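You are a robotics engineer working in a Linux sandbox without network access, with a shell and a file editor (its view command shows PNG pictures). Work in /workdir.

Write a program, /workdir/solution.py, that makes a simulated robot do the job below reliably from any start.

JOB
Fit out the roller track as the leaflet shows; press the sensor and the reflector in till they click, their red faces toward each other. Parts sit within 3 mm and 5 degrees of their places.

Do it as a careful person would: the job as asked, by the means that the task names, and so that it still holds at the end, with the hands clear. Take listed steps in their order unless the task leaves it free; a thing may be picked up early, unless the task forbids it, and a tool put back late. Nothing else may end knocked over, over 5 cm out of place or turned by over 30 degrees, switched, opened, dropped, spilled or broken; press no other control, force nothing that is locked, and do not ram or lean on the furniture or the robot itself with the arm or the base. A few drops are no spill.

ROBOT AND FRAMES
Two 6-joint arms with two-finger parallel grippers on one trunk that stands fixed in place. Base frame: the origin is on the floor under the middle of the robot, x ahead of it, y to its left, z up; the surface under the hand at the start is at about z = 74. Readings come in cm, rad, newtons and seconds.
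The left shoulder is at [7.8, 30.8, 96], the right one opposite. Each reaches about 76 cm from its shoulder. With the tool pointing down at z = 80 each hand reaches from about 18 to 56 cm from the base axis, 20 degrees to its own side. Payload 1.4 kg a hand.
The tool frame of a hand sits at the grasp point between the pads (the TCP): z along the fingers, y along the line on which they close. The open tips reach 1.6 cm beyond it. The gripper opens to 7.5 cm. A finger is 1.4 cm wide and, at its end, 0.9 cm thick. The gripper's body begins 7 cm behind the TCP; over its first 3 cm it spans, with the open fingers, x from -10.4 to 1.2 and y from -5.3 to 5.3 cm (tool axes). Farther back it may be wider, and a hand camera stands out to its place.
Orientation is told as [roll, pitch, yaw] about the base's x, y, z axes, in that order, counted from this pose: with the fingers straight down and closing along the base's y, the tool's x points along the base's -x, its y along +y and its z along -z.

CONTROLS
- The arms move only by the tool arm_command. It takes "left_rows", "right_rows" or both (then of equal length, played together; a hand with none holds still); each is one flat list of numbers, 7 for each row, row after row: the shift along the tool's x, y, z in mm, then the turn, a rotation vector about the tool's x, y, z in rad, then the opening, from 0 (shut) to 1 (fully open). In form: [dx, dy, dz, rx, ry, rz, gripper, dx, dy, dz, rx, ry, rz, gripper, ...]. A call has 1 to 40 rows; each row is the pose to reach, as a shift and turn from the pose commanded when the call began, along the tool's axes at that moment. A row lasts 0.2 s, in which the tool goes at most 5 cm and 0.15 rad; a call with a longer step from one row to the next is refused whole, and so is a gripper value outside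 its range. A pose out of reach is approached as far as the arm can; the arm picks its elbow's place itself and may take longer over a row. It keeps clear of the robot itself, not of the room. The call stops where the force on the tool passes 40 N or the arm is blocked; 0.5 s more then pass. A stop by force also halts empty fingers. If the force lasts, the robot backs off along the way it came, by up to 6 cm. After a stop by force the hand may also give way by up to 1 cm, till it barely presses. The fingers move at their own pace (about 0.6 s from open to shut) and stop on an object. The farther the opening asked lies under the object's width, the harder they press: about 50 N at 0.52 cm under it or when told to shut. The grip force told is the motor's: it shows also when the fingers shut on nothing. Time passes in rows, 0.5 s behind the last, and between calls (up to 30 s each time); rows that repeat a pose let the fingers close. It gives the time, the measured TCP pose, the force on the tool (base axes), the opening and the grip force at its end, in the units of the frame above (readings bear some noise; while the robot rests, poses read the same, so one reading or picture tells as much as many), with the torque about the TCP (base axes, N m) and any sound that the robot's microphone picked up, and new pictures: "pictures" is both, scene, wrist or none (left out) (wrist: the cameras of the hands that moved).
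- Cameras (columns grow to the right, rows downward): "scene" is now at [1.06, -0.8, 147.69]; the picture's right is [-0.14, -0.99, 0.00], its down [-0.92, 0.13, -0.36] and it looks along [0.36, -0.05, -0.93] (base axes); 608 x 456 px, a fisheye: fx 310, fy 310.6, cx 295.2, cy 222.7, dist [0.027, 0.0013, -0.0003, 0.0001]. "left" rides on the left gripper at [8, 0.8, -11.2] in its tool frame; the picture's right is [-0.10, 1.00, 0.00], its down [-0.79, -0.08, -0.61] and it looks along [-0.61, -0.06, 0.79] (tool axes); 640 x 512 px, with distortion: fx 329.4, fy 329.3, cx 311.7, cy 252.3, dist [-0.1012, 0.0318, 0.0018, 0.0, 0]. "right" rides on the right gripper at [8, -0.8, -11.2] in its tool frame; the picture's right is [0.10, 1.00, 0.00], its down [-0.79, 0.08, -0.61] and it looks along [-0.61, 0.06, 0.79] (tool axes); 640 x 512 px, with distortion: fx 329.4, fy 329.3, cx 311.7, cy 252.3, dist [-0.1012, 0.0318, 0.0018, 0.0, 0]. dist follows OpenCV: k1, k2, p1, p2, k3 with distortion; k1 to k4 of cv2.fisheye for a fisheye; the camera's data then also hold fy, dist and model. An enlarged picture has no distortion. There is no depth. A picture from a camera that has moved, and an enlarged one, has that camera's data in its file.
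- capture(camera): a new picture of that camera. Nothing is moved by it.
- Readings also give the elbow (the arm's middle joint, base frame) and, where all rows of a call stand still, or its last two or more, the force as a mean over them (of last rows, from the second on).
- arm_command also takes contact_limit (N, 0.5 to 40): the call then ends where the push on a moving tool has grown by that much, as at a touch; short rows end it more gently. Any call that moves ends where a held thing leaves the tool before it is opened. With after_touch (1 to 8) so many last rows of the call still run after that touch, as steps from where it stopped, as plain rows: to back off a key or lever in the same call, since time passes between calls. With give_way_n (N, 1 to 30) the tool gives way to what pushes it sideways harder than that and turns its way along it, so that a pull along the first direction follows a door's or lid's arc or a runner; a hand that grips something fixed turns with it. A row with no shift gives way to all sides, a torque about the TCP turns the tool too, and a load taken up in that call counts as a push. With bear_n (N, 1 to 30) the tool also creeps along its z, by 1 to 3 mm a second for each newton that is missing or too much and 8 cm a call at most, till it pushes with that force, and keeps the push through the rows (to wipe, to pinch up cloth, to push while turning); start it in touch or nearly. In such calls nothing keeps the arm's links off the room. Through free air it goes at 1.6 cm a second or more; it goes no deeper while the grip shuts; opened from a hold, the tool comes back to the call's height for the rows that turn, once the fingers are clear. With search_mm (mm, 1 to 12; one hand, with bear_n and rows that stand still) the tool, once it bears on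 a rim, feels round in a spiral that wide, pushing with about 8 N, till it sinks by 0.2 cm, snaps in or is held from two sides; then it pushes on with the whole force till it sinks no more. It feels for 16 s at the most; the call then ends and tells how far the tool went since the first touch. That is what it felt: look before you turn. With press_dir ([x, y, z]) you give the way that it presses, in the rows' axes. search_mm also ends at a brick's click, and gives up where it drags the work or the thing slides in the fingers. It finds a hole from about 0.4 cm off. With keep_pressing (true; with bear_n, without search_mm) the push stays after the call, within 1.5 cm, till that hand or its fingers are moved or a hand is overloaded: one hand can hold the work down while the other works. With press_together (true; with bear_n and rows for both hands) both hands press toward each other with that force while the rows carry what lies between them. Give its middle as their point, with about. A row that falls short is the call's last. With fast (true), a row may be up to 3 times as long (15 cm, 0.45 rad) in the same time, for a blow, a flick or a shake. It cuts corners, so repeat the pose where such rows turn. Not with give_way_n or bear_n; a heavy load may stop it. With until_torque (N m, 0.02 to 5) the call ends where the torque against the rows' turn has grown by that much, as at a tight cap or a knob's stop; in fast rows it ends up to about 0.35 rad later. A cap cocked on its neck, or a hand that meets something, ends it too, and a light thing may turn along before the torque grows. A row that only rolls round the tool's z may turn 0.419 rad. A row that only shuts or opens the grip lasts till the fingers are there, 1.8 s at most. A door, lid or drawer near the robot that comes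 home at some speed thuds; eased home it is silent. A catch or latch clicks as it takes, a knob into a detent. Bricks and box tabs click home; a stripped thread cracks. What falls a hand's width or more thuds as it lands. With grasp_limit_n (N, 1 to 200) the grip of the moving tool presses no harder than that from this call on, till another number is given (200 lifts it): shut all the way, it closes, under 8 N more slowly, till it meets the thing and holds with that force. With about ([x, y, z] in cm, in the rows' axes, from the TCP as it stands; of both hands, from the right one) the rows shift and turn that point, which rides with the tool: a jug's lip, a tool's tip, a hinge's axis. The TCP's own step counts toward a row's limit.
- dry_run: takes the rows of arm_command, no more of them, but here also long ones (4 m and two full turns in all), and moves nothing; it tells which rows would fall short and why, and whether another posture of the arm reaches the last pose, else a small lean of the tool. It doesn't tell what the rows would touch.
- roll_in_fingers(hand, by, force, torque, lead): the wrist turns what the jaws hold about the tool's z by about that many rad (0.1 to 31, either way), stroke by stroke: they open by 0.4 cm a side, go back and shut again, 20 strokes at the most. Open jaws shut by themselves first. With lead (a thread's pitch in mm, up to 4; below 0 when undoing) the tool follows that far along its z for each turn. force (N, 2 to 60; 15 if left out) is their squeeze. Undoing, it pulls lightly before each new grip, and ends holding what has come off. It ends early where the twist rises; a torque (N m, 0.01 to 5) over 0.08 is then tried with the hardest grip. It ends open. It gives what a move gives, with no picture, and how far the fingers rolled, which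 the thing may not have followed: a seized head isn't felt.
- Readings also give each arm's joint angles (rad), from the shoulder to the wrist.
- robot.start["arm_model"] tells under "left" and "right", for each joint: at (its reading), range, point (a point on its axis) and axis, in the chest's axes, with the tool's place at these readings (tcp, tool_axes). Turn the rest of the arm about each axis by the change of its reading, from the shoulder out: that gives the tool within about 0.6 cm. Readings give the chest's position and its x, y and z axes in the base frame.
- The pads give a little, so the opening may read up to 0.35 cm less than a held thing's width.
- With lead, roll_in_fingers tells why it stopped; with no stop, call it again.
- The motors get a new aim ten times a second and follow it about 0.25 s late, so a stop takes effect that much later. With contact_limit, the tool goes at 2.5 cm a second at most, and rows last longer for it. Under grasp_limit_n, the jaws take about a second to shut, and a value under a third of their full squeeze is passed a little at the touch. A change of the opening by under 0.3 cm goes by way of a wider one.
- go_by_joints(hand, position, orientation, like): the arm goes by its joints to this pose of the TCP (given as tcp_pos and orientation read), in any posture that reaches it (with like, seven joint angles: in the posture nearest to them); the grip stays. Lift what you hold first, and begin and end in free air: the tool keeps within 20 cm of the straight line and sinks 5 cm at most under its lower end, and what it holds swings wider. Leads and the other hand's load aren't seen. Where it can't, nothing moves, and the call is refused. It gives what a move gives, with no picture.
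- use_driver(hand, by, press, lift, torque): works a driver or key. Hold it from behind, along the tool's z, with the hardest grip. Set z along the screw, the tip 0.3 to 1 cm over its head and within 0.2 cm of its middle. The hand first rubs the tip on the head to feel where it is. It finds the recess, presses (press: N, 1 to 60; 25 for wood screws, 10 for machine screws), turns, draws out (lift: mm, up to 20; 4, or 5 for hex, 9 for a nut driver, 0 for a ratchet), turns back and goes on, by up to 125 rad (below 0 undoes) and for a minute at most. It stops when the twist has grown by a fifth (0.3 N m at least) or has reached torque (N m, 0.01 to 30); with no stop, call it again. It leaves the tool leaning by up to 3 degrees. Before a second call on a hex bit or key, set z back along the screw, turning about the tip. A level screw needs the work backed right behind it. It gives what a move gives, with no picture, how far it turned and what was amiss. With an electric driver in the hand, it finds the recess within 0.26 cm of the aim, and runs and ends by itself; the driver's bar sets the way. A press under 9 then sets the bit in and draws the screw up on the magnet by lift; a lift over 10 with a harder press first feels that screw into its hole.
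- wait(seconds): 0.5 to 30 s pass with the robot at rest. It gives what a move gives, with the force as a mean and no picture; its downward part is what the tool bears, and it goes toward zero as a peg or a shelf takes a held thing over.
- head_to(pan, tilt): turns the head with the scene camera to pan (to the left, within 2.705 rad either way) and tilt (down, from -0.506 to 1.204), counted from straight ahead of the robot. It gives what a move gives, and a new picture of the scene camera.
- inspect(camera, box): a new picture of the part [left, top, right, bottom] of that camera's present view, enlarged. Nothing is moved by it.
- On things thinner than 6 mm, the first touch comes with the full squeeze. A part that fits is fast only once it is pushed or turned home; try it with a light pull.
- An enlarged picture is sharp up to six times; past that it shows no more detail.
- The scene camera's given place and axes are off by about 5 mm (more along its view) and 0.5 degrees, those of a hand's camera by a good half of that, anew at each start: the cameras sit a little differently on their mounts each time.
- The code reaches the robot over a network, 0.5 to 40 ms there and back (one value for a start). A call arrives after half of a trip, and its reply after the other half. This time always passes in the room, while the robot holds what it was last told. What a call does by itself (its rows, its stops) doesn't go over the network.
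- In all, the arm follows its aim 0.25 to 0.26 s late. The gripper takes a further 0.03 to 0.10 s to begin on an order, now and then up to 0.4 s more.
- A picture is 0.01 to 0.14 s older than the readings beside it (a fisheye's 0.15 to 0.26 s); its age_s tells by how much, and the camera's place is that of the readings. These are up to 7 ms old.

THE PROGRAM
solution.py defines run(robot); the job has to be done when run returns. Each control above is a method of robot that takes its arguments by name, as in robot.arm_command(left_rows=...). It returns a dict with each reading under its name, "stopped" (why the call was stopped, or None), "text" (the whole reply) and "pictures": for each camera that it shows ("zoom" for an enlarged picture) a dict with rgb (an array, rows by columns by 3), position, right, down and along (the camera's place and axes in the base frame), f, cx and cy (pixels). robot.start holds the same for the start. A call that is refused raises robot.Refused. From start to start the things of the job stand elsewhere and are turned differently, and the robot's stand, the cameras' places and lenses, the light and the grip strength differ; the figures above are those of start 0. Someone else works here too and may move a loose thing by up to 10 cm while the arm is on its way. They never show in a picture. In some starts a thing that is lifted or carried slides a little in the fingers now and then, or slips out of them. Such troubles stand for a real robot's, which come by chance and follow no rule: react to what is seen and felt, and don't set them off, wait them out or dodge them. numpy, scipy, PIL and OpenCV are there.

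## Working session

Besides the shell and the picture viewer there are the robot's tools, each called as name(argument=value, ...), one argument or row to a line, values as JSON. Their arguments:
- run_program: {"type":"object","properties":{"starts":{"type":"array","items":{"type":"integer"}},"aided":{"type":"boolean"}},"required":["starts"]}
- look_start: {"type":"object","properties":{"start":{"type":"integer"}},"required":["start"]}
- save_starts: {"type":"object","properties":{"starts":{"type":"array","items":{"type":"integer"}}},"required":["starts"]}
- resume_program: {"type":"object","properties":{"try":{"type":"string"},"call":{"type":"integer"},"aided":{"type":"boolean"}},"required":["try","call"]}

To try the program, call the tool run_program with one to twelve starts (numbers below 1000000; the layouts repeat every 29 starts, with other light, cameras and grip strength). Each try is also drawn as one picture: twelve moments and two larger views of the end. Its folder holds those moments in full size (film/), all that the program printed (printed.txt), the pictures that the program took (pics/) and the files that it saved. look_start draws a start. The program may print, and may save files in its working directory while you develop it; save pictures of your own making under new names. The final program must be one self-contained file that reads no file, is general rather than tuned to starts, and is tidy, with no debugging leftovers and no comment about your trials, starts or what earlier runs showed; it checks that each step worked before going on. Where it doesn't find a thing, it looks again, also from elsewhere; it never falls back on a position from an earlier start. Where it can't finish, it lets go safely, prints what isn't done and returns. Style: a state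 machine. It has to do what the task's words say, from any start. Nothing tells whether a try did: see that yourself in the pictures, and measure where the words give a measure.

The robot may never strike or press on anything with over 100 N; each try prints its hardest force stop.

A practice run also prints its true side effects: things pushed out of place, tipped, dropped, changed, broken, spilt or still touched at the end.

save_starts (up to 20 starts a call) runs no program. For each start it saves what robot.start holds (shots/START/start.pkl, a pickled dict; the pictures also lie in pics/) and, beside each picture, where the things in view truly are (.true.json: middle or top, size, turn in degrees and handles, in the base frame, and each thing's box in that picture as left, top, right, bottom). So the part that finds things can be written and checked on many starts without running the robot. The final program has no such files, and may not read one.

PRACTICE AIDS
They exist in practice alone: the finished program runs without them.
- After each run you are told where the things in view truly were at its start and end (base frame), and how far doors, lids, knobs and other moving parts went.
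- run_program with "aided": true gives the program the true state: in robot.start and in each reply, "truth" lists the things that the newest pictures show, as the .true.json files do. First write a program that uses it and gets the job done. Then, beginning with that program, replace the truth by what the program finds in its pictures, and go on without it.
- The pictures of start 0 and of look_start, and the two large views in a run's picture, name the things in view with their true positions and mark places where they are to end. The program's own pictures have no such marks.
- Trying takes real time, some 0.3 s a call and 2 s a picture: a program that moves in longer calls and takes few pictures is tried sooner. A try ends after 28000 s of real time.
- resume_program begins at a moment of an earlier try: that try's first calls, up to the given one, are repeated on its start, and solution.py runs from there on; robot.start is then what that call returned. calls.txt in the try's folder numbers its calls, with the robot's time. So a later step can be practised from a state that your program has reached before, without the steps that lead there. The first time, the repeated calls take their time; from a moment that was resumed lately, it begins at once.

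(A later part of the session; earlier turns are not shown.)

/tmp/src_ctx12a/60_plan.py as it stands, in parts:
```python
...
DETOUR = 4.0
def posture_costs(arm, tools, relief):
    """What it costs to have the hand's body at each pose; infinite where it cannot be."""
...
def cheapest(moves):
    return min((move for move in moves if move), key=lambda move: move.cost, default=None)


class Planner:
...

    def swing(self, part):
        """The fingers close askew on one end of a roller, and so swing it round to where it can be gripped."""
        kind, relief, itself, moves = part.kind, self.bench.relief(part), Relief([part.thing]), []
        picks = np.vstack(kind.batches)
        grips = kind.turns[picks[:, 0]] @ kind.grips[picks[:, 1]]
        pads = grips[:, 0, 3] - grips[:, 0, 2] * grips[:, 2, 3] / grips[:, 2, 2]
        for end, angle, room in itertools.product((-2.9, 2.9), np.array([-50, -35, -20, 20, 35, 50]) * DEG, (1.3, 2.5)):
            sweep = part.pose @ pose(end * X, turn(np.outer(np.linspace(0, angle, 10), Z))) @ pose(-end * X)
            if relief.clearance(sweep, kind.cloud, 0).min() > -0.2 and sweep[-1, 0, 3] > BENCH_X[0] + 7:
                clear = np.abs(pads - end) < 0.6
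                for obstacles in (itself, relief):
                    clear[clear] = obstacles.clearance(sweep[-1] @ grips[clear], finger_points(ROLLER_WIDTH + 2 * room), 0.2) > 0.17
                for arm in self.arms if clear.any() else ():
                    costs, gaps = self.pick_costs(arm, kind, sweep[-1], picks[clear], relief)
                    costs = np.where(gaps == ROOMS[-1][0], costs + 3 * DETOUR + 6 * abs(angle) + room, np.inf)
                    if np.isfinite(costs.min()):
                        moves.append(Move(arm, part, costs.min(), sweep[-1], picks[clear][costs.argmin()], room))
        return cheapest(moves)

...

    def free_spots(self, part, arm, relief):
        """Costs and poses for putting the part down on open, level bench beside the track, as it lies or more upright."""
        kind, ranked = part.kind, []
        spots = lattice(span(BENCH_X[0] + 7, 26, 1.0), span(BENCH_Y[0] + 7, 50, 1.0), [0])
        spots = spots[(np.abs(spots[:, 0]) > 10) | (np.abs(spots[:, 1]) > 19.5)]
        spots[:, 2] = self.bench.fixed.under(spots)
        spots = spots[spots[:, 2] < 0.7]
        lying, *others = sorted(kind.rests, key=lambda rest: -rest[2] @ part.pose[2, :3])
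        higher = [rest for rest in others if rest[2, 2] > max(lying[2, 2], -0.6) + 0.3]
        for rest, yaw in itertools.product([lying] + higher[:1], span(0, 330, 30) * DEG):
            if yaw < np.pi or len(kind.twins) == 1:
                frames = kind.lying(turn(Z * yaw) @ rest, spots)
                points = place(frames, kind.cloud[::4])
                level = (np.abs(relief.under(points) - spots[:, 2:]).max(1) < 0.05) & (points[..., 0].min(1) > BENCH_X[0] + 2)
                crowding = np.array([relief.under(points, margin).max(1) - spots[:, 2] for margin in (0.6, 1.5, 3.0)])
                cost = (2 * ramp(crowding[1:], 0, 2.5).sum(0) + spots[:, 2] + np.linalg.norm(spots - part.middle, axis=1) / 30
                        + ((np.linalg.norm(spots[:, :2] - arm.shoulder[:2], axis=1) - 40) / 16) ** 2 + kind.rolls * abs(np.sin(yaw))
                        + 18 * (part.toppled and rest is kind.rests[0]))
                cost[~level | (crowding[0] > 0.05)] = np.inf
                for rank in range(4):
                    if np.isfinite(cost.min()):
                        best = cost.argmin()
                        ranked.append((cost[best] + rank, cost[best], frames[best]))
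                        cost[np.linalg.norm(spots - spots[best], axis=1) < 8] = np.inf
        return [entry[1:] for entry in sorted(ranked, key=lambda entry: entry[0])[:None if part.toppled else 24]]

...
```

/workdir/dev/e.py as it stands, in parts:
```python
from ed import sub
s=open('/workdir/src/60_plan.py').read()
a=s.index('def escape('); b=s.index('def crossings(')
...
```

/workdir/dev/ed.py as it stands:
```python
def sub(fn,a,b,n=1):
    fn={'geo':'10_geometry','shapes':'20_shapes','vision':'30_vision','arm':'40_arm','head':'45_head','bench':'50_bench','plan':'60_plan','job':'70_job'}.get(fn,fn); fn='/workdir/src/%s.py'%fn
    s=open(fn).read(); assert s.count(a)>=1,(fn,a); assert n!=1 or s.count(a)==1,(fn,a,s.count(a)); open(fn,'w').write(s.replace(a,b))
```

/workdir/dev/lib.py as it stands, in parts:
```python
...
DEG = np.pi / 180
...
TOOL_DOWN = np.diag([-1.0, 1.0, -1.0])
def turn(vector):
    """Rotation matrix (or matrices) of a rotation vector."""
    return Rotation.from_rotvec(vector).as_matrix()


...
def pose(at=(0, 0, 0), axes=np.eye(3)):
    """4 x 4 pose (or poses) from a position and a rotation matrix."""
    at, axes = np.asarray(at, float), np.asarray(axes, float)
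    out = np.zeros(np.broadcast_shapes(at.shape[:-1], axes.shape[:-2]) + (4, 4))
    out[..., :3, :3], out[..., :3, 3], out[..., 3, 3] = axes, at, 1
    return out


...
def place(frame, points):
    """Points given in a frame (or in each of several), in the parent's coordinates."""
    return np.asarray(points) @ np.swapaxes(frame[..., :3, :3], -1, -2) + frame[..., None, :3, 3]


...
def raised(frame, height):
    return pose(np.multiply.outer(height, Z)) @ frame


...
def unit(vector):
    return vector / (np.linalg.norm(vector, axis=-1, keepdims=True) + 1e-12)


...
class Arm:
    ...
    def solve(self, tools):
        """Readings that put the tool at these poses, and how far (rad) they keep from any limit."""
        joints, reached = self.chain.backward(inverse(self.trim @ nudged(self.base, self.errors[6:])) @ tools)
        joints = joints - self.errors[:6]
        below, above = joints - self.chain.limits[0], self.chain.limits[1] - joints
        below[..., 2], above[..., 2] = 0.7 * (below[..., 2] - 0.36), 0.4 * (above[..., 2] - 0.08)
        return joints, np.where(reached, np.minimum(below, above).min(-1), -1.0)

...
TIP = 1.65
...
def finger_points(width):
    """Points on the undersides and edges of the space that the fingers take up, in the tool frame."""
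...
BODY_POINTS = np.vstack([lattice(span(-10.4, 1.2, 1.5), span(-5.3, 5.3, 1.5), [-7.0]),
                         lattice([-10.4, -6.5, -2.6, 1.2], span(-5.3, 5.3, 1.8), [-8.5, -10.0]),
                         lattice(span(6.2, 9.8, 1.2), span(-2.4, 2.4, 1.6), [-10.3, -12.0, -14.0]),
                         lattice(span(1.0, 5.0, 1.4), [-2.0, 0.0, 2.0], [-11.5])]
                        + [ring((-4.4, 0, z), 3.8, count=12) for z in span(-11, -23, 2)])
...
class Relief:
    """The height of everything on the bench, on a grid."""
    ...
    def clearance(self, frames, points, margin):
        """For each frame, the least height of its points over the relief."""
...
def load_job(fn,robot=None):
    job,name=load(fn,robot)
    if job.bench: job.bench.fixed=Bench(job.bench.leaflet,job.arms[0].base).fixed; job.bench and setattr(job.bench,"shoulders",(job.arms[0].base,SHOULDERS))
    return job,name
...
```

```bash
cd /workdir; cat src/50_bench.py
```

```text
# ------------------------------------------------------------------------ parts and the bench

SURE = 0.29


class Kind:
    """A sort of part. Its frame has the world's axes when it sits in its place.

    entry: how far above its place it is just clear of the track. twins: turns that leave the part
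    as it is. holds: ways to grip it, each (tool x, tool z, width, pad points with their costs, depths);
    a pad point lies `depth` beyond the TCP. berths: its poses in the holder strip.
    """

    def __init__(self, name, shape, paint, places, entry, twins, holds, berths=()):
        self.name, self.shape, self.paint, self.entry = name, shape, paint, entry
        self.places, self.berths = [pose(at) for at in places], berths
        self.twins = pose(axes=turn(np.array(twins) * DEG))
        self.rolls, self.clicks = name.endswith("roller"), name in ("sensor", "reflector")
        self.body = shape.solids[0].corners
        self.middle = self.body.mean(0)
        self.radius = np.linalg.norm(shape.corners - self.middle, axis=1).max()
        self.cloud = shape.points[::max(1, len(shape.points) // 300)]
        self.rests = [np.eye(3)] if self.rolls else self.stable_attitudes()
        self.grips, self.widths, grip_costs = (np.array(column) for column in zip(*self.list_grips(holds)))
        # A pick is a turn of the part's frame and a grip. A roller may be taken from any side.
        spins = np.array([0, -7, 7, -14, 14, -20, 20, -26, 26, -32, 32] if self.rolls else [0])
        self.turns = (self.twins[:, None] @ pose(axes=turn(np.outer(spins * DEG, X)))).reshape(-1, 4, 4)
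        self.pick_costs = np.add.outer(np.tile((spins / 8) ** 2, len(twins)), grip_costs)
        picks = np.transpose(np.unravel_index(np.argsort(self.pick_costs, axis=None), self.pick_costs.shape))
        self.batches = np.split(picks, [n for n in (200, 600, 1600, 4000, 9000) if n < len(picks)])

    def stable_attitudes(self):
        """The ways it can lie on a level surface; the first is upright."""
        hull, rests = ConvexHull(self.shape.corners), [np.eye(3)]
        for plane in hull.equations[np.argsort(hull.equations[:, 3] + hull.equations[:, :3] @ self.middle)[::-1]]:
            down, height = plane[:3], -(plane[:3] @ self.middle + plane[3])
            known = max(-(rest @ twin[:3, :3] @ down)[2] for rest in rests for twin in self.twins) > 0.99
            if not known and height < 2.5 and (hull.equations @ np.r_[self.middle + height * down, 1]).max() < 1e-6:
                rests.append(Rotation.align_vectors([-Z], [down])[0].as_matrix())
        return rests

    def list_grips(self, holds):
        for forward, down, width, pads, depths in holds:
            upright = np.c_[forward, np.cross(down, forward), down]
            for (rank, pad), depth, pitch in itertools.product(pads, depths, span(-60, 60, 7.5) * DEG):
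                grip = pose(pad, upright @ turn(Y * pitch)) @ pose(-Z * depth)
                bite = (TIP - depth) * np.cos(pitch) + 0.65 * abs(np.sin(pitch))
                if bite > 0.05 and not self.shape.holds(place(grip, finger_points(width + 0.3) + 0.35 * Z)).any():
                    yield grip, width, rank + 7 * max(0.85 - bite, 0) ** 2 + 0.8 * (depth - depths[0]) + (pitch / 0.52) ** 2
        # As a last resort the corners of the fingertips pinch a roller's axle.
        for pitch in span(7.5, 37.5, 7.5) * DEG if self.rolls else ():
            yield pose((4.38, 0, -0.3), TOOL_DOWN @ turn(Y * pitch)) @ pose((-0.7, 0, -TIP)), 0.6, 14 + (pitch / 0.4) ** 2

    def settled(self, frame):
        """The twin of a pose that has the part's z uppermost."""
        if self.rolls:
            side = unit(np.cross(Z, frame[:3, 0]))
            return pose(frame[:3, 3], np.c_[frame[:3, 0], side, np.cross(frame[:3, 0], side)])
        return max(frame @ self.twins, key=lambda twin: round(twin[2, 2], 3))

    def offset(self, frame, goal, eye=None):
        """How far the farthest corner of the part is from where it would be at the goal; given an eye, across its sight."""
        misses = place(self.settled(frame) @ self.twins, self.body) - place(goal, self.body)
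        if eye is not None:
            misses = np.cross(misses, unit(eye - place(goal, self.body)))
        return np.linalg.norm(misses, axis=-1).max(1).min()

    def sits(self, found, seat, view):
        """Whether a fit shows the part in this seat."""
        return found.merit > SURE and self.offset(found.pose, seat) < 0.55 and self.offset(found.pose, seat, view.eye) < 0.32

    def level(self, frame):
        """The nearest attitude in which the part rests on a level surface."""
        ups = np.array([rest[2] for rest in self.rests]) @ self.twins[:, :3, :3] @ frame[:3, :3].T
        up = max(ups.reshape(-1, 3), key=lambda up: up[2])
        return Rotation.align_vectors([Z], [up])[0].as_matrix() @ frame[:3, :3]

    def lying(self, attitude, spots):
        """Poses with this attitude and the part's middle over spots on its support."""
        lift = -place(pose(axes=attitude), self.shape.corners)[:, 2].min()
        return pose(spots + Z * lift - attitude @ self.middle * (1, 1, 0), attitude)


TIP = 1.65
FINGER_STEPS = [((0.55, TIP), (-0.65, 0.7), 0.88), ((-1.2, 0.55), (-3.15, 0.85), 1.0),
                ((-2.95, -1.2), (-5.05, 0.85), 1.8), ((-4.7, -2.95), (-7.87, 0.85), 2.2), ((-7.0, -4.7), (-10.4, 0.85), 2.2)]


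@functools.lru_cache(maxsize=None)
def finger_points(width):
    """Points on the undersides and edges of the space that the fingers take up, in the tool frame."""
    rows = []
    for (top, bottom), ends, thickness in FINGER_STEPS:
        sides, step = np.array([0, thickness]) + width / 2, 0.45 - 0.2 * min(bottom, 0)
        rows += [lattice(span(*ends, step), span(*sides, step - 0.02), [bottom]), lattice(ends, sides, span(top, bottom, step))]
    points = np.unique(np.vstack(rows).round(3), axis=0)
    return np.vstack([points, points * (1, -1, 1)])


BODY_POINTS = np.vstack([lattice(span(-10.4, 1.2, 1.5), span(-5.3, 5.3, 1.5), [-7.0]),
                         lattice([-10.4, -6.5, -2.6, 1.2], span(-5.3, 5.3, 1.8), [-8.5, -10.0]),
                         lattice(span(6.2, 9.8, 1.2), span(-2.4, 2.4, 1.6), [-10.3, -12.0, -14.0]),
                         lattice(span(1.0, 5.0, 1.4), [-2.0, 0.0, 2.0], [-11.5])]
                        + [ring((-4.4, 0, z), 3.8, count=12) for z in span(-11, -23, 2)])

HALF_TURNS = [(0, 0, 0), (0, 0, 180), (0, 180, 0), (180, 0, 0)]
ROLLER_WIDTH = 2.2
ROLLER_HOLDS = [(-X, -Z, ROLLER_WIDTH, [(0.8 * abs(x), (x, 0, 0)) for x in span(-3.3, 3.3, 0.83)], (0.8, 0.95, 1.1, 1.25, 1.4, 1.55, 1.75))]
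ROLLER_PLACES = [(0, y, 4.47) for y in NOTCHES]
BRAKE = Kind("brake roller", roller_shape("red"), "red", [ROLLER_PLACES[k] for k in (5, 2)], 1.35, HALF_TURNS[:2], ROLLER_HOLDS)
STEEL = Kind("steel roller", roller_shape("steel"), "steel", [ROLLER_PLACES[k] for k in (6, 4, 3, 1, 0)], 1.35, HALF_TURNS[:2], ROLLER_HOLDS)
GUIDE = Kind("side guide", guide_shape(), "yellow", [(x, 1.3, RAIL_TOP + 0.9) for x in (5.2, -5.2)], 1.2, HALF_TURNS,
             [(-Y, -Z, 1.6, [(0, (0, -3.2, 0)), (0.2, (0, -4.2, 0)), (0.8, (0, -5.4, 0)), (2.5, (0, -7, 0))], (1.05, 1.2, 1.35, 1.6))])
STOP = Kind("end stop", stop_shape(), "orange", [(0, STOP_SLOT, 5.75)], 2.75, HALF_TURNS[:2],
            [(-X, -Z, 0.8, [(0.5 * abs(x), (x, 0, 1.6)) for x in (0, -1.5, 1.5, -3, 3)], (0.0, 0.7, 1.3))])
# The sensor and the reflector are also gripped from their sides, for when they have toppled.
SENSOR_HOLDS = [(way, -Z, 1.95, [(2.5 * abs(x) + 2 * (z - 2) ** 2, x * way + z * Z) for x in (0, -0.55, 0.55) for z in (2.0, 2.4, 2.8)], (0.6, 0.9, 1.2, 1.5))
                for way in (X, -X, Y, -Y)]
SENSOR_HOLDS += [(way, down, 1.95, [(1 + (z - 2) ** 2, z * Z) for z in (2.0, 2.4, 2.8)], (0.9, 1.1, 1.3, 1.5))
                 for way in (Z, -Z) for down in (X, -X, Y, -Y)]
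SENSOR = Kind("sensor", sensor_shape(), "blue", [(-SOCKET_X, SOCKET_Y, POST_TOP)], 1.05, HALF_TURNS[:1], SENSOR_HOLDS,
              [pose(SENSOR_HOLDER, turn(Z * yaw * DEG)) for yaw in (0, 90, 180, 270)])
REFLECTOR_HOLDS = [(way, -Z, width, [(2 * abs(x) + 2 * (z - 2.5) ** 2, x * way + z * Z) for x in shifts for z in (2.5, 3.2)], (0.3, 0.7, 1.15, 1.5, 1.8))
                   for way, width, shifts in ((X, 2.96, [0]), (-X, 2.96, [0]), (Y, 1.05, [0, -0.9, 0.9]), (-Y, 1.05, [0, -0.9, 0.9]))]
REFLECTOR_HOLDS += [(way, down, width, [(1 + (z - 2.2) ** 2, z * Z - shift * down) for z in (2.2, 2.9)], (0.9, 1.05, 1.2, 1.35, 1.5, 1.7))
                    for way in (Z, -Z) for down, width, shift in ((X, 2.96, 0.3), (-X, 2.96, 0.3), (Y, 1.05, 0), (-Y, 1.05, 0))]
REFLECTOR = Kind("reflector", reflector_shape(), "white", [(SOCKET_X, SOCKET_Y, POST_TOP)], 1.0, HALF_TURNS[:1], REFLECTOR_HOLDS,
                 [pose(REFLECTOR_HOLDER, turn(Z * yaw * DEG)) for yaw in (0, 180)])
KINDS = [BRAKE, STEEL, GUIDE, STOP, SENSOR, REFLECTOR]


class Part:
    """A part on the bench. `seat` is its place in the track, once it sits there."""

    def __init__(self, kind, frame, merit):
        self.kind, self.pose, self.merit, self.seat = kind, kind.settled(frame), merit, None
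        self.face_known = kind is not REFLECTOR

    @property
    def middle(self):
        return place(self.pose, self.kind.middle[None])[0]

    @property
    def thing(self):
        return self.pose, self.kind.shape.solids

    @property
    def toppled(self):
        return self.kind.clicks and self.pose[2, 2] < 0.8

    @property
    def in_track(self):
        x, y, _ = place(self.pose, self.kind.cloud).T
        return bool(((np.abs(x) < 5.3) & (np.abs(y) < 15.3)).any())

    def overlaps(self, other):
        cores = [place(inverse(b.pose) @ a.pose, (a.kind.cloud + a.kind.middle) / 2) for a, b in ((self, other), (other, self))]
        return other.kind.shape.holds(cores[0]).mean() + self.kind.shape.holds(cores[1]).mean() > 0.05

    def covers(self, other, eye):
        """Whether, seen from the eye, this part lies mostly over the other."""
        beyond = place(self.pose, self.kind.cloud + self.kind.middle) + self.pose[:3, 3] - eye
        return other.kind.shape.solids[0].hides(local(other.pose, eye), local(other.pose, beyond)).mean() > 0.5

    def tell_face(self, view):
        """The reflector's front and back have one outline; see which of them is red."""
        both = self.pose @ pose(axes=turn([0 * Z, np.pi * Z]))
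        scores = [paint_match(view, self.kind.shape, frame) for frame in both]
        if not self.face_known and abs(scores[0] - scores[1]) > 0.14:
            self.pose, self.face_known = both[np.argmax(scores)], True


class Relief:
    """The height of everything on the bench, on a grid."""

    CELL, ORIGIN, SIZE = 0.1, np.array([-36.0, -76.0]), (860, 1570)

    def __init__(self, things, under=None):
        self.heights = np.zeros(self.SIZE, np.float32) if under is None else under.heights.copy()
        self.grown = {0: self.heights}
        for frame, solids in things:
            for solid in solids:
                cells = (place(frame, solid.corners)[:, :2] - self.ORIGIN) / self.CELL
                (a, b), (c, d) = np.clip([np.floor(cells.min(0)), np.ceil(cells.max(0)) + 1], 0, self.SIZE).astype(int)
                points = lattice(np.arange(a, c), np.arange(b, d), [0])[:, :2] * self.CELL + self.ORIGIN
                normals = solid.normals @ frame[:3, :3].T
                rise = np.where(np.abs(normals[:, 2]) < 1e-6, 1e-6, normals[:, 2])
                levels = (normals @ frame[:3, 3] - solid.offsets + 0.01 - points @ normals[:, :2].T) / rise
                top, bottom = levels[:, rise > 0].min(1), levels[:, rise < 0].max(1)
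                window = self.heights[a:c, b:d]
                np.maximum(window, np.where(top > bottom, top, 0).reshape(window.shape), out=window)

    def widened(self, margin):
        """The greatest height within about `margin` around each cell."""
        if margin not in self.grown:
            cells = round(margin / self.CELL)
            square = round(0.4 * cells)
            heights = cv2.dilate(self.heights, np.ones((2 * square + 1,) * 2, np.uint8))
            self.grown[margin] = cv2.dilate(heights, cv2.getStructuringElement(cv2.MORPH_CROSS, (3, 3)), iterations=cells - square)
        return self.grown[margin]

    def under(self, points, margin=0.0):
        return sample(self.widened(margin), ((points[..., :2] - self.ORIGIN) / self.CELL)[..., ::-1], cv2.INTER_NEAREST)

    def clearance(self, frames, points, margin):
        """For each frame, the least height of its points over the relief."""
        if not frames.size:
            return np.zeros(0)
        rows = (pose(np.r_[-self.ORIGIN, 0]) @ frames.reshape(-1, 4, 4) / self.CELL).astype(np.float32)
        x, y, z = (rows[:, k].copy() @ np.c_[points, np.ones(len(points))].T.astype(np.float32) for k in range(3))
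        return (z * self.CELL - cv2.remap(self.widened(margin), y, x, cv2.INTER_NEAREST)).min(1).reshape(frames.shape[:-2])


@functools.lru_cache(maxsize=1)
def fitted_track(seats):
    """The fixtures together with the bodies of seated parts, given as pairs of kind and position."""
    return Shape(FIXTURES.solids + [Solid(kind.body + at, smooth=kind.rolls) for kind, at in seats], step=0.4)


class Bench:
    """What is known to stand on the bench."""

    def __init__(self, leaflet, base):
        self.parts, self.leaflet, self.shoulders = [], leaflet, (base, SHOULDERS)
        self.fixed = Relief([(np.eye(4), FIXTURES.solids + PALLET + NEXT_BENCH_AND_WALL), (leaflet, LEAFLET_BULK), self.shoulders])

    def loose(self, kind=None):
        return [part for part in self.parts if part.seat is None and kind in (None, part.kind)]

    def open_places(self, kind):
        return [goal for goal in kind.places if not any(goal is part.seat for part in self.parts)]

    def missing(self, kind):
        return len(kind.places) - sum(part.kind is kind for part in self.parts)

    def things(self, *but):
        return [part.thing for part in self.parts if part not in but]

    def blockers(self, *but):
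        return self.things(*but) + [(np.eye(4), TRACK_BULK), (self.leaflet, LEAFLET.solids), self.shoulders]

    def relief(self, *but):
        return Relief(self.things(*but), self.fixed)

    def landmarks(self):
        return fitted_track(tuple((part.kind, tuple(part.seat[:3, 3])) for part in self.parts if part.seat is not None))

    def explain(self, view):
        shapes = [(np.eye(4), shape) for shape in (self.landmarks(), SEAMS, BENCH_TOP)] + [(self.leaflet, LEAFLET)]
        return view.explain(shapes, [place(self.leaflet, LEAFLET.corners), PALLET[0].corners])

    def supports(self, view, kind, fallen):
        """Sets of spots in view on which a part may lie. One that has fallen may also bridge the rails or lie on the rollers."""
        spots = lattice(span(BENCH_X[0] + 0.5, BENCH_X[1], 0.3), span(BENCH_Y[0] + 0.5, BENCH_Y[1], 0.3), [0])
        spots = spots[view.shows(spots + Z, slack=np.inf)]
        heights = self.relief(*self.loose()).under(spots, 0.4)
        spots[:, 2] = np.where((heights > 0.9) & (np.abs(spots[:, 1]) > 20) & (spots[:, 1] < 50), 0.6, heights)
        on_top = spots[(np.abs(spots[:, 0]) < 6) & (np.abs(spots[:, 1]) < 16)] * (1, 1, 0) + Z * (RAIL_TOP - 0.3)
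        return [spots[heights < 1.9]] + [on_top] * bool(fallen and (kind.radius > 4 or self.parts != self.loose()))

    def find(self, view, kind, fallen=False):
        """All that looks like a part of this kind in the view, the likeliest first."""
        circle = 2 * np.pi / (1 + (len(kind.twins) > 1 and not (fallen and kind is STOP)))
        yaws = turn(np.outer(span(0, circle, min(0.26, 0.55 / kind.radius))[:-1], Z))
        painted = np.maximum(view.paint(kind.paint), view.paint("glass") * kind.clicks)
        found = []
        for spots, rest in itertools.product(self.supports(view, kind, fallen), kind.rests if fallen or kind.clicks else kind.rests[:1]):
            heights = place(kind.lying(rest, np.zeros(3)), kind.body)[:, 2]
            likely = spots[sample(painted, view.project(spots + Z * heights.max())[0]) > 0.65]
            for start in search(view, kind.shape, likely + Z * heights.mean(), yaws @ rest, 8 + 5 * len(kind.places), kind.middle):
                result = fit(view, kind.shape, start, resting_spread(kind, start, 0.4, 5, fallen), (5, 4, 3, 2, 2))
                found.append(Part(kind, result.pose, result.merit))
        found = distinct([part for part in found if not self.printed(part)], 0.07)[:3 + len(kind.places)]
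        for part in found:
            result = fit_either(view, kind.shape, self.beliefs(part, view.eye), 800)
            part.pose, part.merit = kind.settled(result.pose), result.merit
            part.tell_face(view)
            self.rest(part, view.eye)
        return distinct(found, 0.1)

    def printed(self, part):
        """Whether the part would lie within the leaflet, and so is only one of its pictures."""
        depth, side, _ = local(self.leaflet, part.middle)
        return depth > -0.3 and abs(side) < 21

    def beliefs(self, part, eye):
        """How a part may lie: level on what is under it, if that is flat, or else askew."""
        kind, sight = part.kind, eye - part.middle
        attitude = kind.level(part.pose)
        level = pose(part.middle - attitude @ kind.middle, attitude)
        points = place(level, np.vstack([kind.shape.corners, kind.shape.points]))
        soles = points[points[:, 2] < points[:, 2].min() + 0.05]
        beliefs = [(part.pose, resting_spread(kind, part.pose, 0.4, 4, askew=True))]
        for height in np.unique(self.fixed.under(soles).round(1))[::-1]:
            rise = height - soles[0, 2]
            if abs(rise) < 0.75 and np.mean(self.fixed.under(soles + sight / sight[2] * rise) > height - 0.1) > 0.45:
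                return [(pose(sight / sight[2] * rise) @ level, spread([0.4, 0.4, 0.06], [0.5, 0.5, 4]))] + beliefs
        return beliefs

    def rest(self, part, eye):
        """If the part seems a little in or over its support, move it along the line of sight."""
        points = place(part.pose, np.vstack([part.kind.shape.corners, part.kind.shape.points]))
        depths = self.fixed.under(points) - points[:, 2]
        depth, sight = depths[depths < 0.35].max(initial=-1), eye - part.middle
        if depth > -0.25:
            part.pose = pose(sight / sight[2] * depth) @ part.pose


def fit_part(view, kind, beliefs, tries=2400, held=False):
    """Fit a part from close by.

    The reflector's white turns dark in the hand's shadow, and glare bleaches the sensor's top.
    A guide's long edges fit anywhere along it, so its holes are sought.
    """
    view.least_paint = 0.7 * (kind is REFLECTOR or (kind is SENSOR and held))
    found = fit_either(view, kind.shape, beliefs, tries)
    if kind is GUIDE:
        slides = np.outer(span(-10.5, 10.5, 0.1), found.pose[:3, 1])
        top, darkness = 0.9 * np.sign(local(found.pose, view.eye)[2]), 0
        for hole in GUIDE_HOLES:
            core, rim = (place(found.pose, ring(hole + top * Z, radius, count=8)) + slides[:, None] for radius in (0.15, 0.55))
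            inside, outside = (sample(view.tones, view.project(points)[0])[..., 0] for points in (core, rim))
            darkness += np.maximum(1 - inside.mean(1) / (outside.min(1) + 1), 0) * view.shows(rim).all(1)
        if darkness.max() > darkness[len(slides) // 2] + 0.15:
            slid = fit_widely(view, kind.shape, pose(slides[darkness.argmax()]) @ found.pose, beliefs[0][1], tries)
            return slid if slid.merit > 0.9 * found.merit else found
    return found


def distinct(parts, least):
    """The parts with some merit, the likeliest first, without those that overlap a likelier one."""
    kept = []
    for part in sorted(parts, key=lambda part: -part.merit * min(part.kind.radius, 5) ** 0.3):
        if part.merit > least and not any(part.overlaps(other) for other in kept):
            kept.append(part)
    return kept


def resting_spread(kind, frame, shift, degrees, askew=False):
    """The doubt about a part that rests on something, given the doubt about its place and heading."""
    slope, height = (8, 0.5) if askew else (4, 0.3) if kind.rolls else (1.5, 0.15)
    if kind.rolls:
        return spread([shift, shift, height], [1, slope, degrees], kind.settled(frame)[:3, :3])
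    return spread([shift, shift, height], [slope, slope, degrees])
```

```bash
cd /workdir/dev; python - <<'E'
from ed import sub
sub('bench','return self.kind.clicks and self.pose[2, 2] < 0.8','return bool(self.kind.clicks and self.pose[2, 2] < 0.8)')
E
cd ..; python build.py; grep -h "SWING" runs/0[2-4]*/log.txt | wc -l; grep -H -A0 "SWING" runs/0[34]*/log.txt | cut -c1-190; sed -n 1,60p src/20_shapes.py | grep -n -A14 "def roller_shape"; grep -n -A10 "def roller_shape" src/20_shapes.py; python dev/show.py 041_start48 37 40 -s640
```

```text
15
runs/030_start40/log.txt:  MOVE steel roller left from [27.4 33.1 1.1] to [28.5 34.5 1.1] SWING -35 cost 23.0 tilt 45/45 spin 0 pad [-2.5 0.0] depth 1.40 gap 1.30/0.00
--
runs/030_start65/log.txt:  MOVE steel roller left from [25.5 28.4 1.1] to [23.7 30.1 1.1] SWING -50 cost 29.0 tilt 37/37 spin -7 pad [3.3 0.0] depth 1.75 gap 2.50/0.00
--
runs/036_start98/log.txt:  MOVE steel roller left from [21.9 24.8 1.1] to [21.5 26.5 1.1] SWING -35 cost 24.5 tilt 38/38 spin -6 pad [3.3 0.0] depth 1.55 gap 1.30/0.00
--
runs/038_start15/log.txt:  MOVE brake roller left from [20.5 27.6 1.1] to [22.4 29.2 1.1] SWING -50 cost 25.6 tilt 45/45 spin 0 pad [-3.3 0.0] depth 1.40 gap 1.30/0.00
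--
runs/041_start44/log.txt:  MOVE brake roller left from [20.5 27.6 1.1] to [22.4 29.2 1.1] SWING -50 cost 25.5 tilt 45/45 spin 0 pad [-3.3 0.0] depth 1.40 gap 1.30/0.00
--
runs/041_start48/log.txt:  MOVE brake roller left from [25.9 38.9 1.1] to [27.8 37.3 1.1] SWING -50 cost 31.2 tilt 45/45 spin -7 pad [-3.3 0.0] depth 1.75 gap 1.30/0.00
--
runs/041_start51/log.txt:  MOVE steel roller left from [21.6 30.1 1.0] to [22.2 30.8 1.0] SWING -20 cost 22.8 tilt 44/44 spin 0 pad [-3.3 0.0] depth 1.40 gap 1.30/0.00
177:def roller_shape(paint):
178-    solids = [rod([(-4.0, 1.05), (-3.95, 1.1), (3.95, 1.1), (4.0, 1.05)], paint, count=32)]
179-    for end in (-1, 1):
180-        solids += [rod([(end * 4.0, 0.935), (end * 4.13, 0.935), (end * 4.18, 0.885)], "black", count=24),
181-                   rod([(end * 4.18, 0.3), (end * 5.03, 0.3), (end * 5.08, 0.25)], None, count=12)]
182-    return Shape(solids)
183-
184-
185-GUIDE_HOLES = np.array([-10 * Y, 10 * Y])
186-
187-
```

View /workdir/pics/show.png

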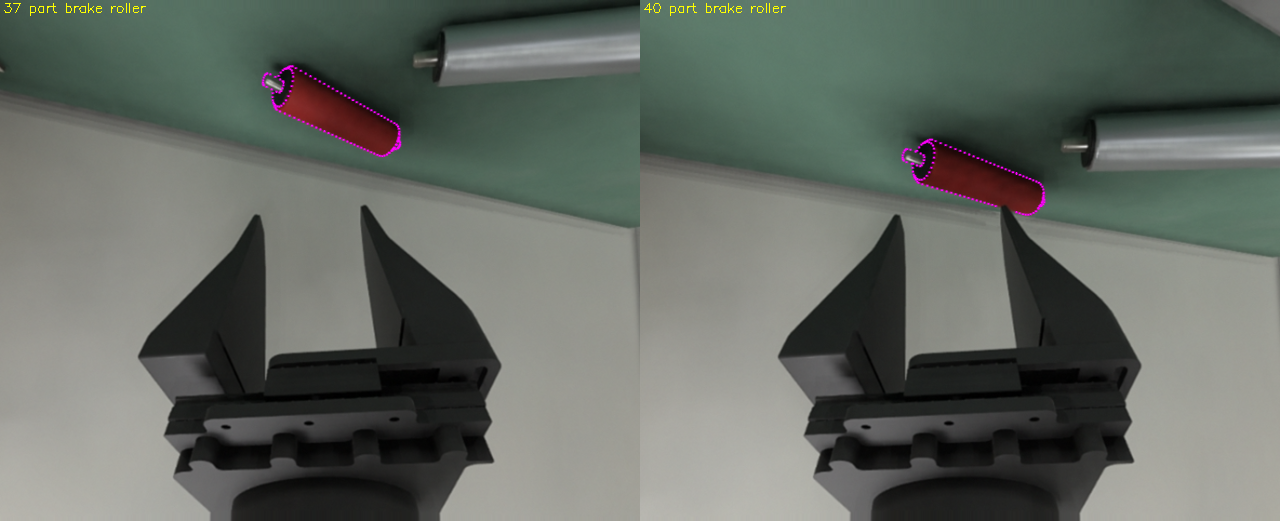

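```bash
cd /workdir; cat dev/tk.py | head -30; grep -n "BENCH_X\|BENCH_Y\|NEXT_BENCH" src/20_shapes.py; cat > dev/reach2.py <<'E'
from tk import *
import glob
job,name=load_job(glob.glob('/workdir/runs/041_start48/dbg/s0107_choose.pkl')[0])
arm=job.arms[0]; rel=job.bench.fixed
print('shoulder',arm.shoulder, 'limits',arm.chain.limits)
h=unit(np.array([1,-0.0,0]))
for lean in (30,35,40,45,47.5,50,52.5,55,58,61,64):
    out=[]
    for roll in (0,180,90,-90):
        ax=turn(-Y*lean*DEG)@turn(Z*roll*DEG)@TOOL_DOWN
        D=np.arange(55,80,.1)
        tools=pose(arm.shoulder*(1,1,0)+np.outer(D,h)+Z*1.0,ax)@pose(-TIP*Z)
        j,room=arm.solve(tools); j2,room2=arm.solve(raised(tools,3.))
        ok=(room>0.02)&(room2>0.02)
        low=place(tools[0],BODY_POINTS)[:,2].min(); lowf=place(tools[0],finger_points(0.0))[:,2].min()
        out.append('%5.1f body %4.1f fing %4.1f'%(D[ok].max() if ok.any() else 0,low,lowf))
    print(lean,' | '.join(out), 'x dir',np.round((turn(-Y*lean*DEG)@TOOL_DOWN)[:,0],2))
E
cd dev; python reach2.py
```

```text
import os; os.environ["OMP_NUM_THREADS"]=os.environ["OPENBLAS_NUM_THREADS"]="1"
import sys; sys.path.insert(0,'/workdir/dev')
from lib import *
cv2.setNumThreads(1)
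import pickle,glob,time
np.set_printoptions(precision=2,suppress=True,linewidth=170)
def save(fn,rgb): cv2.imwrite('/workdir/pics/'+fn,np.ascontiguousarray(rgb[:,:,::-1]))
def data(s): return pickle.load(open(sorted(glob.glob(f'/workdir/runs/01[23]_start{s}/D.pkl'))[-1],'rb'))
def tile(ims,cols):
    h=max(i.shape[0] for i in ims); w=max(i.shape[1] for i in ims)
    ims=[np.pad(i,((0,h-i.shape[0]),(0,w-i.shape[1]),(0,0))) for i in ims]; ims+=[ims[0]*0]*(-len(ims)%cols)
    return np.vstack([np.hstack(ims[k:k+cols]) for k in range(0,len(ims),cols)])
def ortho(views,z,x0,x1,y0,y1,s):
    P=lattice(np.arange(x1,x0,-1/s),np.arange(y1,y0,-1/s),[z]).reshape(len(np.arange(x1,x0,-1/s)),-1,3); out=np.zeros(P.shape,np.uint8)
    for v in views:
        uv=v.project(P)[0]; ok=sample(v.void,uv,cv2.INTER_NEAREST,9)==0; out[ok]=sample(v.rgb,uv)[ok]
    return out
def draw(im,v,sh,fr,col=(255,0,255),s=1):
    i=sh.edges_seen(local(fr,v.eye)); P=place(fr,sh.points[i]); P=P[v.shows(P)]
    for u,w in (v.project(P)[0]+.5)*s-.5: cv2.circle(im,(int(u*16),int(w*16)),10,col,-1,cv2.LINE_AA,4)
    return im
165:NEXT_BENCH_AND_WALL = [Solid(box((-35, 45), (-75, -53), (0, 5.5))), Solid(box((35, 49), 75, (0, 60)))]
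170:BENCH_X, BENCH_Y = (-15.1, 35.0), (-48.5, 62.0)
shoulder [-42.77  32.13  17.91] limits [[-2.58 -1.54  0.03 -1.54  0.03 -2.06]
 [ 3.02  2.06  3.05  1.54  3.11  2.06]]
30  61.6 body  6.4 fing  0.7 |   0.0 body  3.3 fing  0.4 |  65.4 body  5.8 fing  0.6 |  65.6 body  5.8 fing  0.6 x dir [-0.87  0.   -0.5 ]
35  63.8 body  5.2 fing  0.6 |   0.0 body  2.1 fing  0.1 |  67.4 body  5.0 fing  0.5 |  67.5 body  5.0 fing  0.5 x dir [-0.82  0.   -0.57]
40  65.9 body  3.9 fing  0.6 |   0.0 body  0.9 fing -0.8 |  69.2 body  4.2 fing  0.4 |  69.4 body  4.2 fing  0.4 x dir [-0.77  0.   -0.64]
45  67.9 body  2.5 fing  0.5 |   0.0 body -0.2 fing -1.9 |  70.8 body  3.4 fing  0.4 |  71.0 body  3.4 fing  0.4 x dir [-0.71  0.   -0.71]
47.5  68.9 body  1.8 fing  0.5 |   0.0 body -0.8 fing -2.4 |  71.5 body  2.9 fing  0.4 |  71.7 body  2.9 fing  0.4 x dir [-0.68  0.   -0.74]
50  69.8 body  1.2 fing  0.5 |   0.0 body -1.4 fing -2.9 |  72.2 body  2.5 fing  0.3 |  72.4 body  2.5 fing  0.3 x dir [-0.64  0.   -0.77]
52.5  70.7 body  0.5 fing  0.4 |   0.0 body -2.0 fing -3.4 |  72.8 body  2.1 fing  0.3 |  73.0 body  2.1 fing  0.3 x dir [-0.61  0.   -0.79]
55  71.4 body -0.2 fing  0.4 |   0.0 body -2.6 fing -3.9 |  73.4 body  1.6 fing  0.3 |  73.6 body  1.6 fing  0.3 x dir [-0.57  0.   -0.82]
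58  72.3 body -1.0 fing  0.4 |   0.0 body -3.2 fing -4.5 |  74.0 body  1.1 fing  0.3 |  74.1 body  1.1 fing  0.3 x dir [-0.53  0.   -0.85]
61  73.1 body -1.8 fing  0.4 |   0.0 body -3.9 fing -5.0 |  74.5 body  0.6 fing  0.2 |  74.6 body  0.6 fing  0.2 x dir [-0.48  0.   -0.87]
64  73.8 body -2.6 fing  0.4 |   0.0 body -4.6 fing -5.6 |  74.9 body  0.0 fing  0.2 |  75.1 body  0.0 fing  0.2 x dir [-0.44  0.   -0.9 ]
```

```bash
cd /workdir/dev; grep -n "Move(\|move.target is\|\.swing\|\.drag" ../src/*.py *.py | grep -v "^lib.py" | cut -c1-200; grep -n "def move" -A12 ../src/*log*.py ../src/0*.py 2>/dev/null | head -30; ls ../src
```

```text
../src/60_plan.py:106:                    best = Move(arm, part, bound, start, batch[pick], gaps[pick], ends[end], put_gaps[totals.argmin()], goals[end // len(kind.twins)][1])
../src/60_plan.py:151:                        moves.append(Move(arm, part, costs.min(), sweep[-1], picks[clear][costs.argmin()], room))
../src/60_plan.py:236:            move = cheapest([move] + [self.swing(part) for part in ([move.part] if move else parts) if part.kind.rolls and part.seat is None])
../src/70_job.py:292:        if move.target is not None:
../src/70_job.py:333:            if move.target is not None and abs(arm.reading("width") + 0.12 - move.width) < 0.35:
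../src/70_job.py:341:        if move.target is None:
exp.py:9:            c,arm,tool,stroke=job.planner.drag(part); rel=inverse(part.pose)@tool
synth.py:30:        t=time.time(); w=P.swing(p)
../src/devlog.py:51:    def move(s,m):
../src/devlog.py-52-        t=m.source@m.grip; T=m.source if m.target is None else m.target; u=T@m.grip
../src/devlog.py-53-        g=m.grip; d=(m.part.kind.middle[2]-g[2,3])/g[2,2]
../src/devlog.py-54-        s.w('  MOVE %s %s from %s to %s%s cost %.1f tilt %d/%d spin %d pad %s depth %.2f gap %.2f/%.2f'%(m.part.kind.name,m.arm.side,_f(m.part.middle,1),_f(T[:3,3],1),' SWING %.0f'%np.degrees(np.arcsin(m.turn[1,0])) if m.target is None else ' ASIDE'*(m.seat is None),m.cost,np.arccos(min(1,-t[2,2]))/DEG,np.arccos(min(1,-u[2,2]))/DEG,np.arcsin(m.source[2,1])/DEG,_f((g[:3,3]+d*g[:3,2])[:2],1),d,m.gap,m.release_gap))
../src/devlog.py-55-    def fit(s,name,v,sh,f):
../src/devlog.py-56-        s.n+=1; s.w('  f%03d %s e%.2f p%.2f s%.2f at%s%s sd%s'%(s.n,name,f.edges,f.paint,f.share,_f(f.pose[:3,3]),_f(turn_vector(f.pose[:3,:3])/DEG,1),_f(np.sqrt(np.diag(f.covariance))[:3],3)))
../src/devlog.py-57-        if s.on:
../src/devlog.py-58-            i=sh.edges_seen(local(f.pose,v.eye)); P=place(f.pose,sh.points[i]); P=P[v.shows(P)]
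../src/devlog.py-59-            _pk.dump(dict(name=name,jpg=cv2.imencode('.png',v.rgb)[1] if v.rgb.shape[1]<800 else cv2.imencode('.jpg',v.rgb)[1],uv=v.project(P)[0],camera=v.camera,f=v.f,centre=v.centre,tint=v.tint,pose=f.pose,
../src/devlog.py-60-                near=cv2.imencode('.png',np.clip(v.nearness*1000,0,65535).astype(np.uint16))[1],truth=s.truth),open('dbg/f%03d.pkl'%s.n,'wb'))
../src/devlog.py-61-    def parts(s,name,v,parts):
../src/devlog.py-62-        s.n+=1; s.w('  f%03d %s '%(s.n,name)+'; '.join('%s %s m%.2f'%(p.kind.name[:3],_f(p.middle,1),p.merit) for p in parts if p.seat is None))
../src/devlog.py-63-        if s.on:
10_geometry.py
20_shapes.py
30_vision.py
40_arm.py
45_head.py
50_bench.py
60_plan.py
70_job.py
devlog.py
```

```bash
cd /workdir/dev; python - <<'E'
from ed import sub
import re
s=open('/workdir/src/60_plan.py').read()
a=s.index('    def swing(self, part):'); b=s.index('    def free_spots(')
new='''    def fetch(self, part):
        """The fingers pinch one end of a roller that cannot be picked up. They swing it round as they close, and draw it nearer."""
        kind, relief, itself, moves = part.kind, self.bench.relief(part), Relief([part.thing]), []
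        hand = np.vstack([finger_points(ROLLER_WIDTH + 1.0), BODY_POINTS])
        for twin, end, angle in itertools.product(kind.twins, (-4.3, -3.6, -2.9, 2.9), np.array([0, -20, 20, -35, 35, -50, 50]) * DEG):
            sweep = part.pose @ twin @ pose(end * X, turn(np.outer(np.linspace(0, angle, 10), Z))) @ pose(-end * X)
            if relief.clearance(sweep, kind.cloud, 0).min() < -0.2 or sweep[-1, 0, 3] < BENCH_X[0] + 7:
                continue
            for arm in self.arms:
                tools = sweep[-1] @ pose(end * X) @ PINCHES
                costs = posture_costs(arm, tools, relief) + self.distrust(tools) + 3 * DETOUR + 6 * abs(angle) + 3 * (abs(end) - 2.9)
                tools, costs, inward = tools[np.isfinite(costs)], costs[np.isfinite(costs)], (arm.shoulder - part.middle) * (1, 1, 0)
                steps = pose(np.outer(np.arange(1, np.clip(np.linalg.norm(inward) - 52, 0, 8)), unit(inward)))
                free = (relief.clearance(steps[:, None] @ tools, hand, 0.5) > 0.17) & (relief.clearance(steps @ sweep[-1], kind.cloud, 0.3) > -0.2)[:, None]
                hauls = free.cumprod(0).sum(0)
                for room, (index, tool) in itertools.product((1.3, 2.5), enumerate(tools)):
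                    pass
        return cheapest(moves)

'''
E
echo
```

```text
(no output)
```

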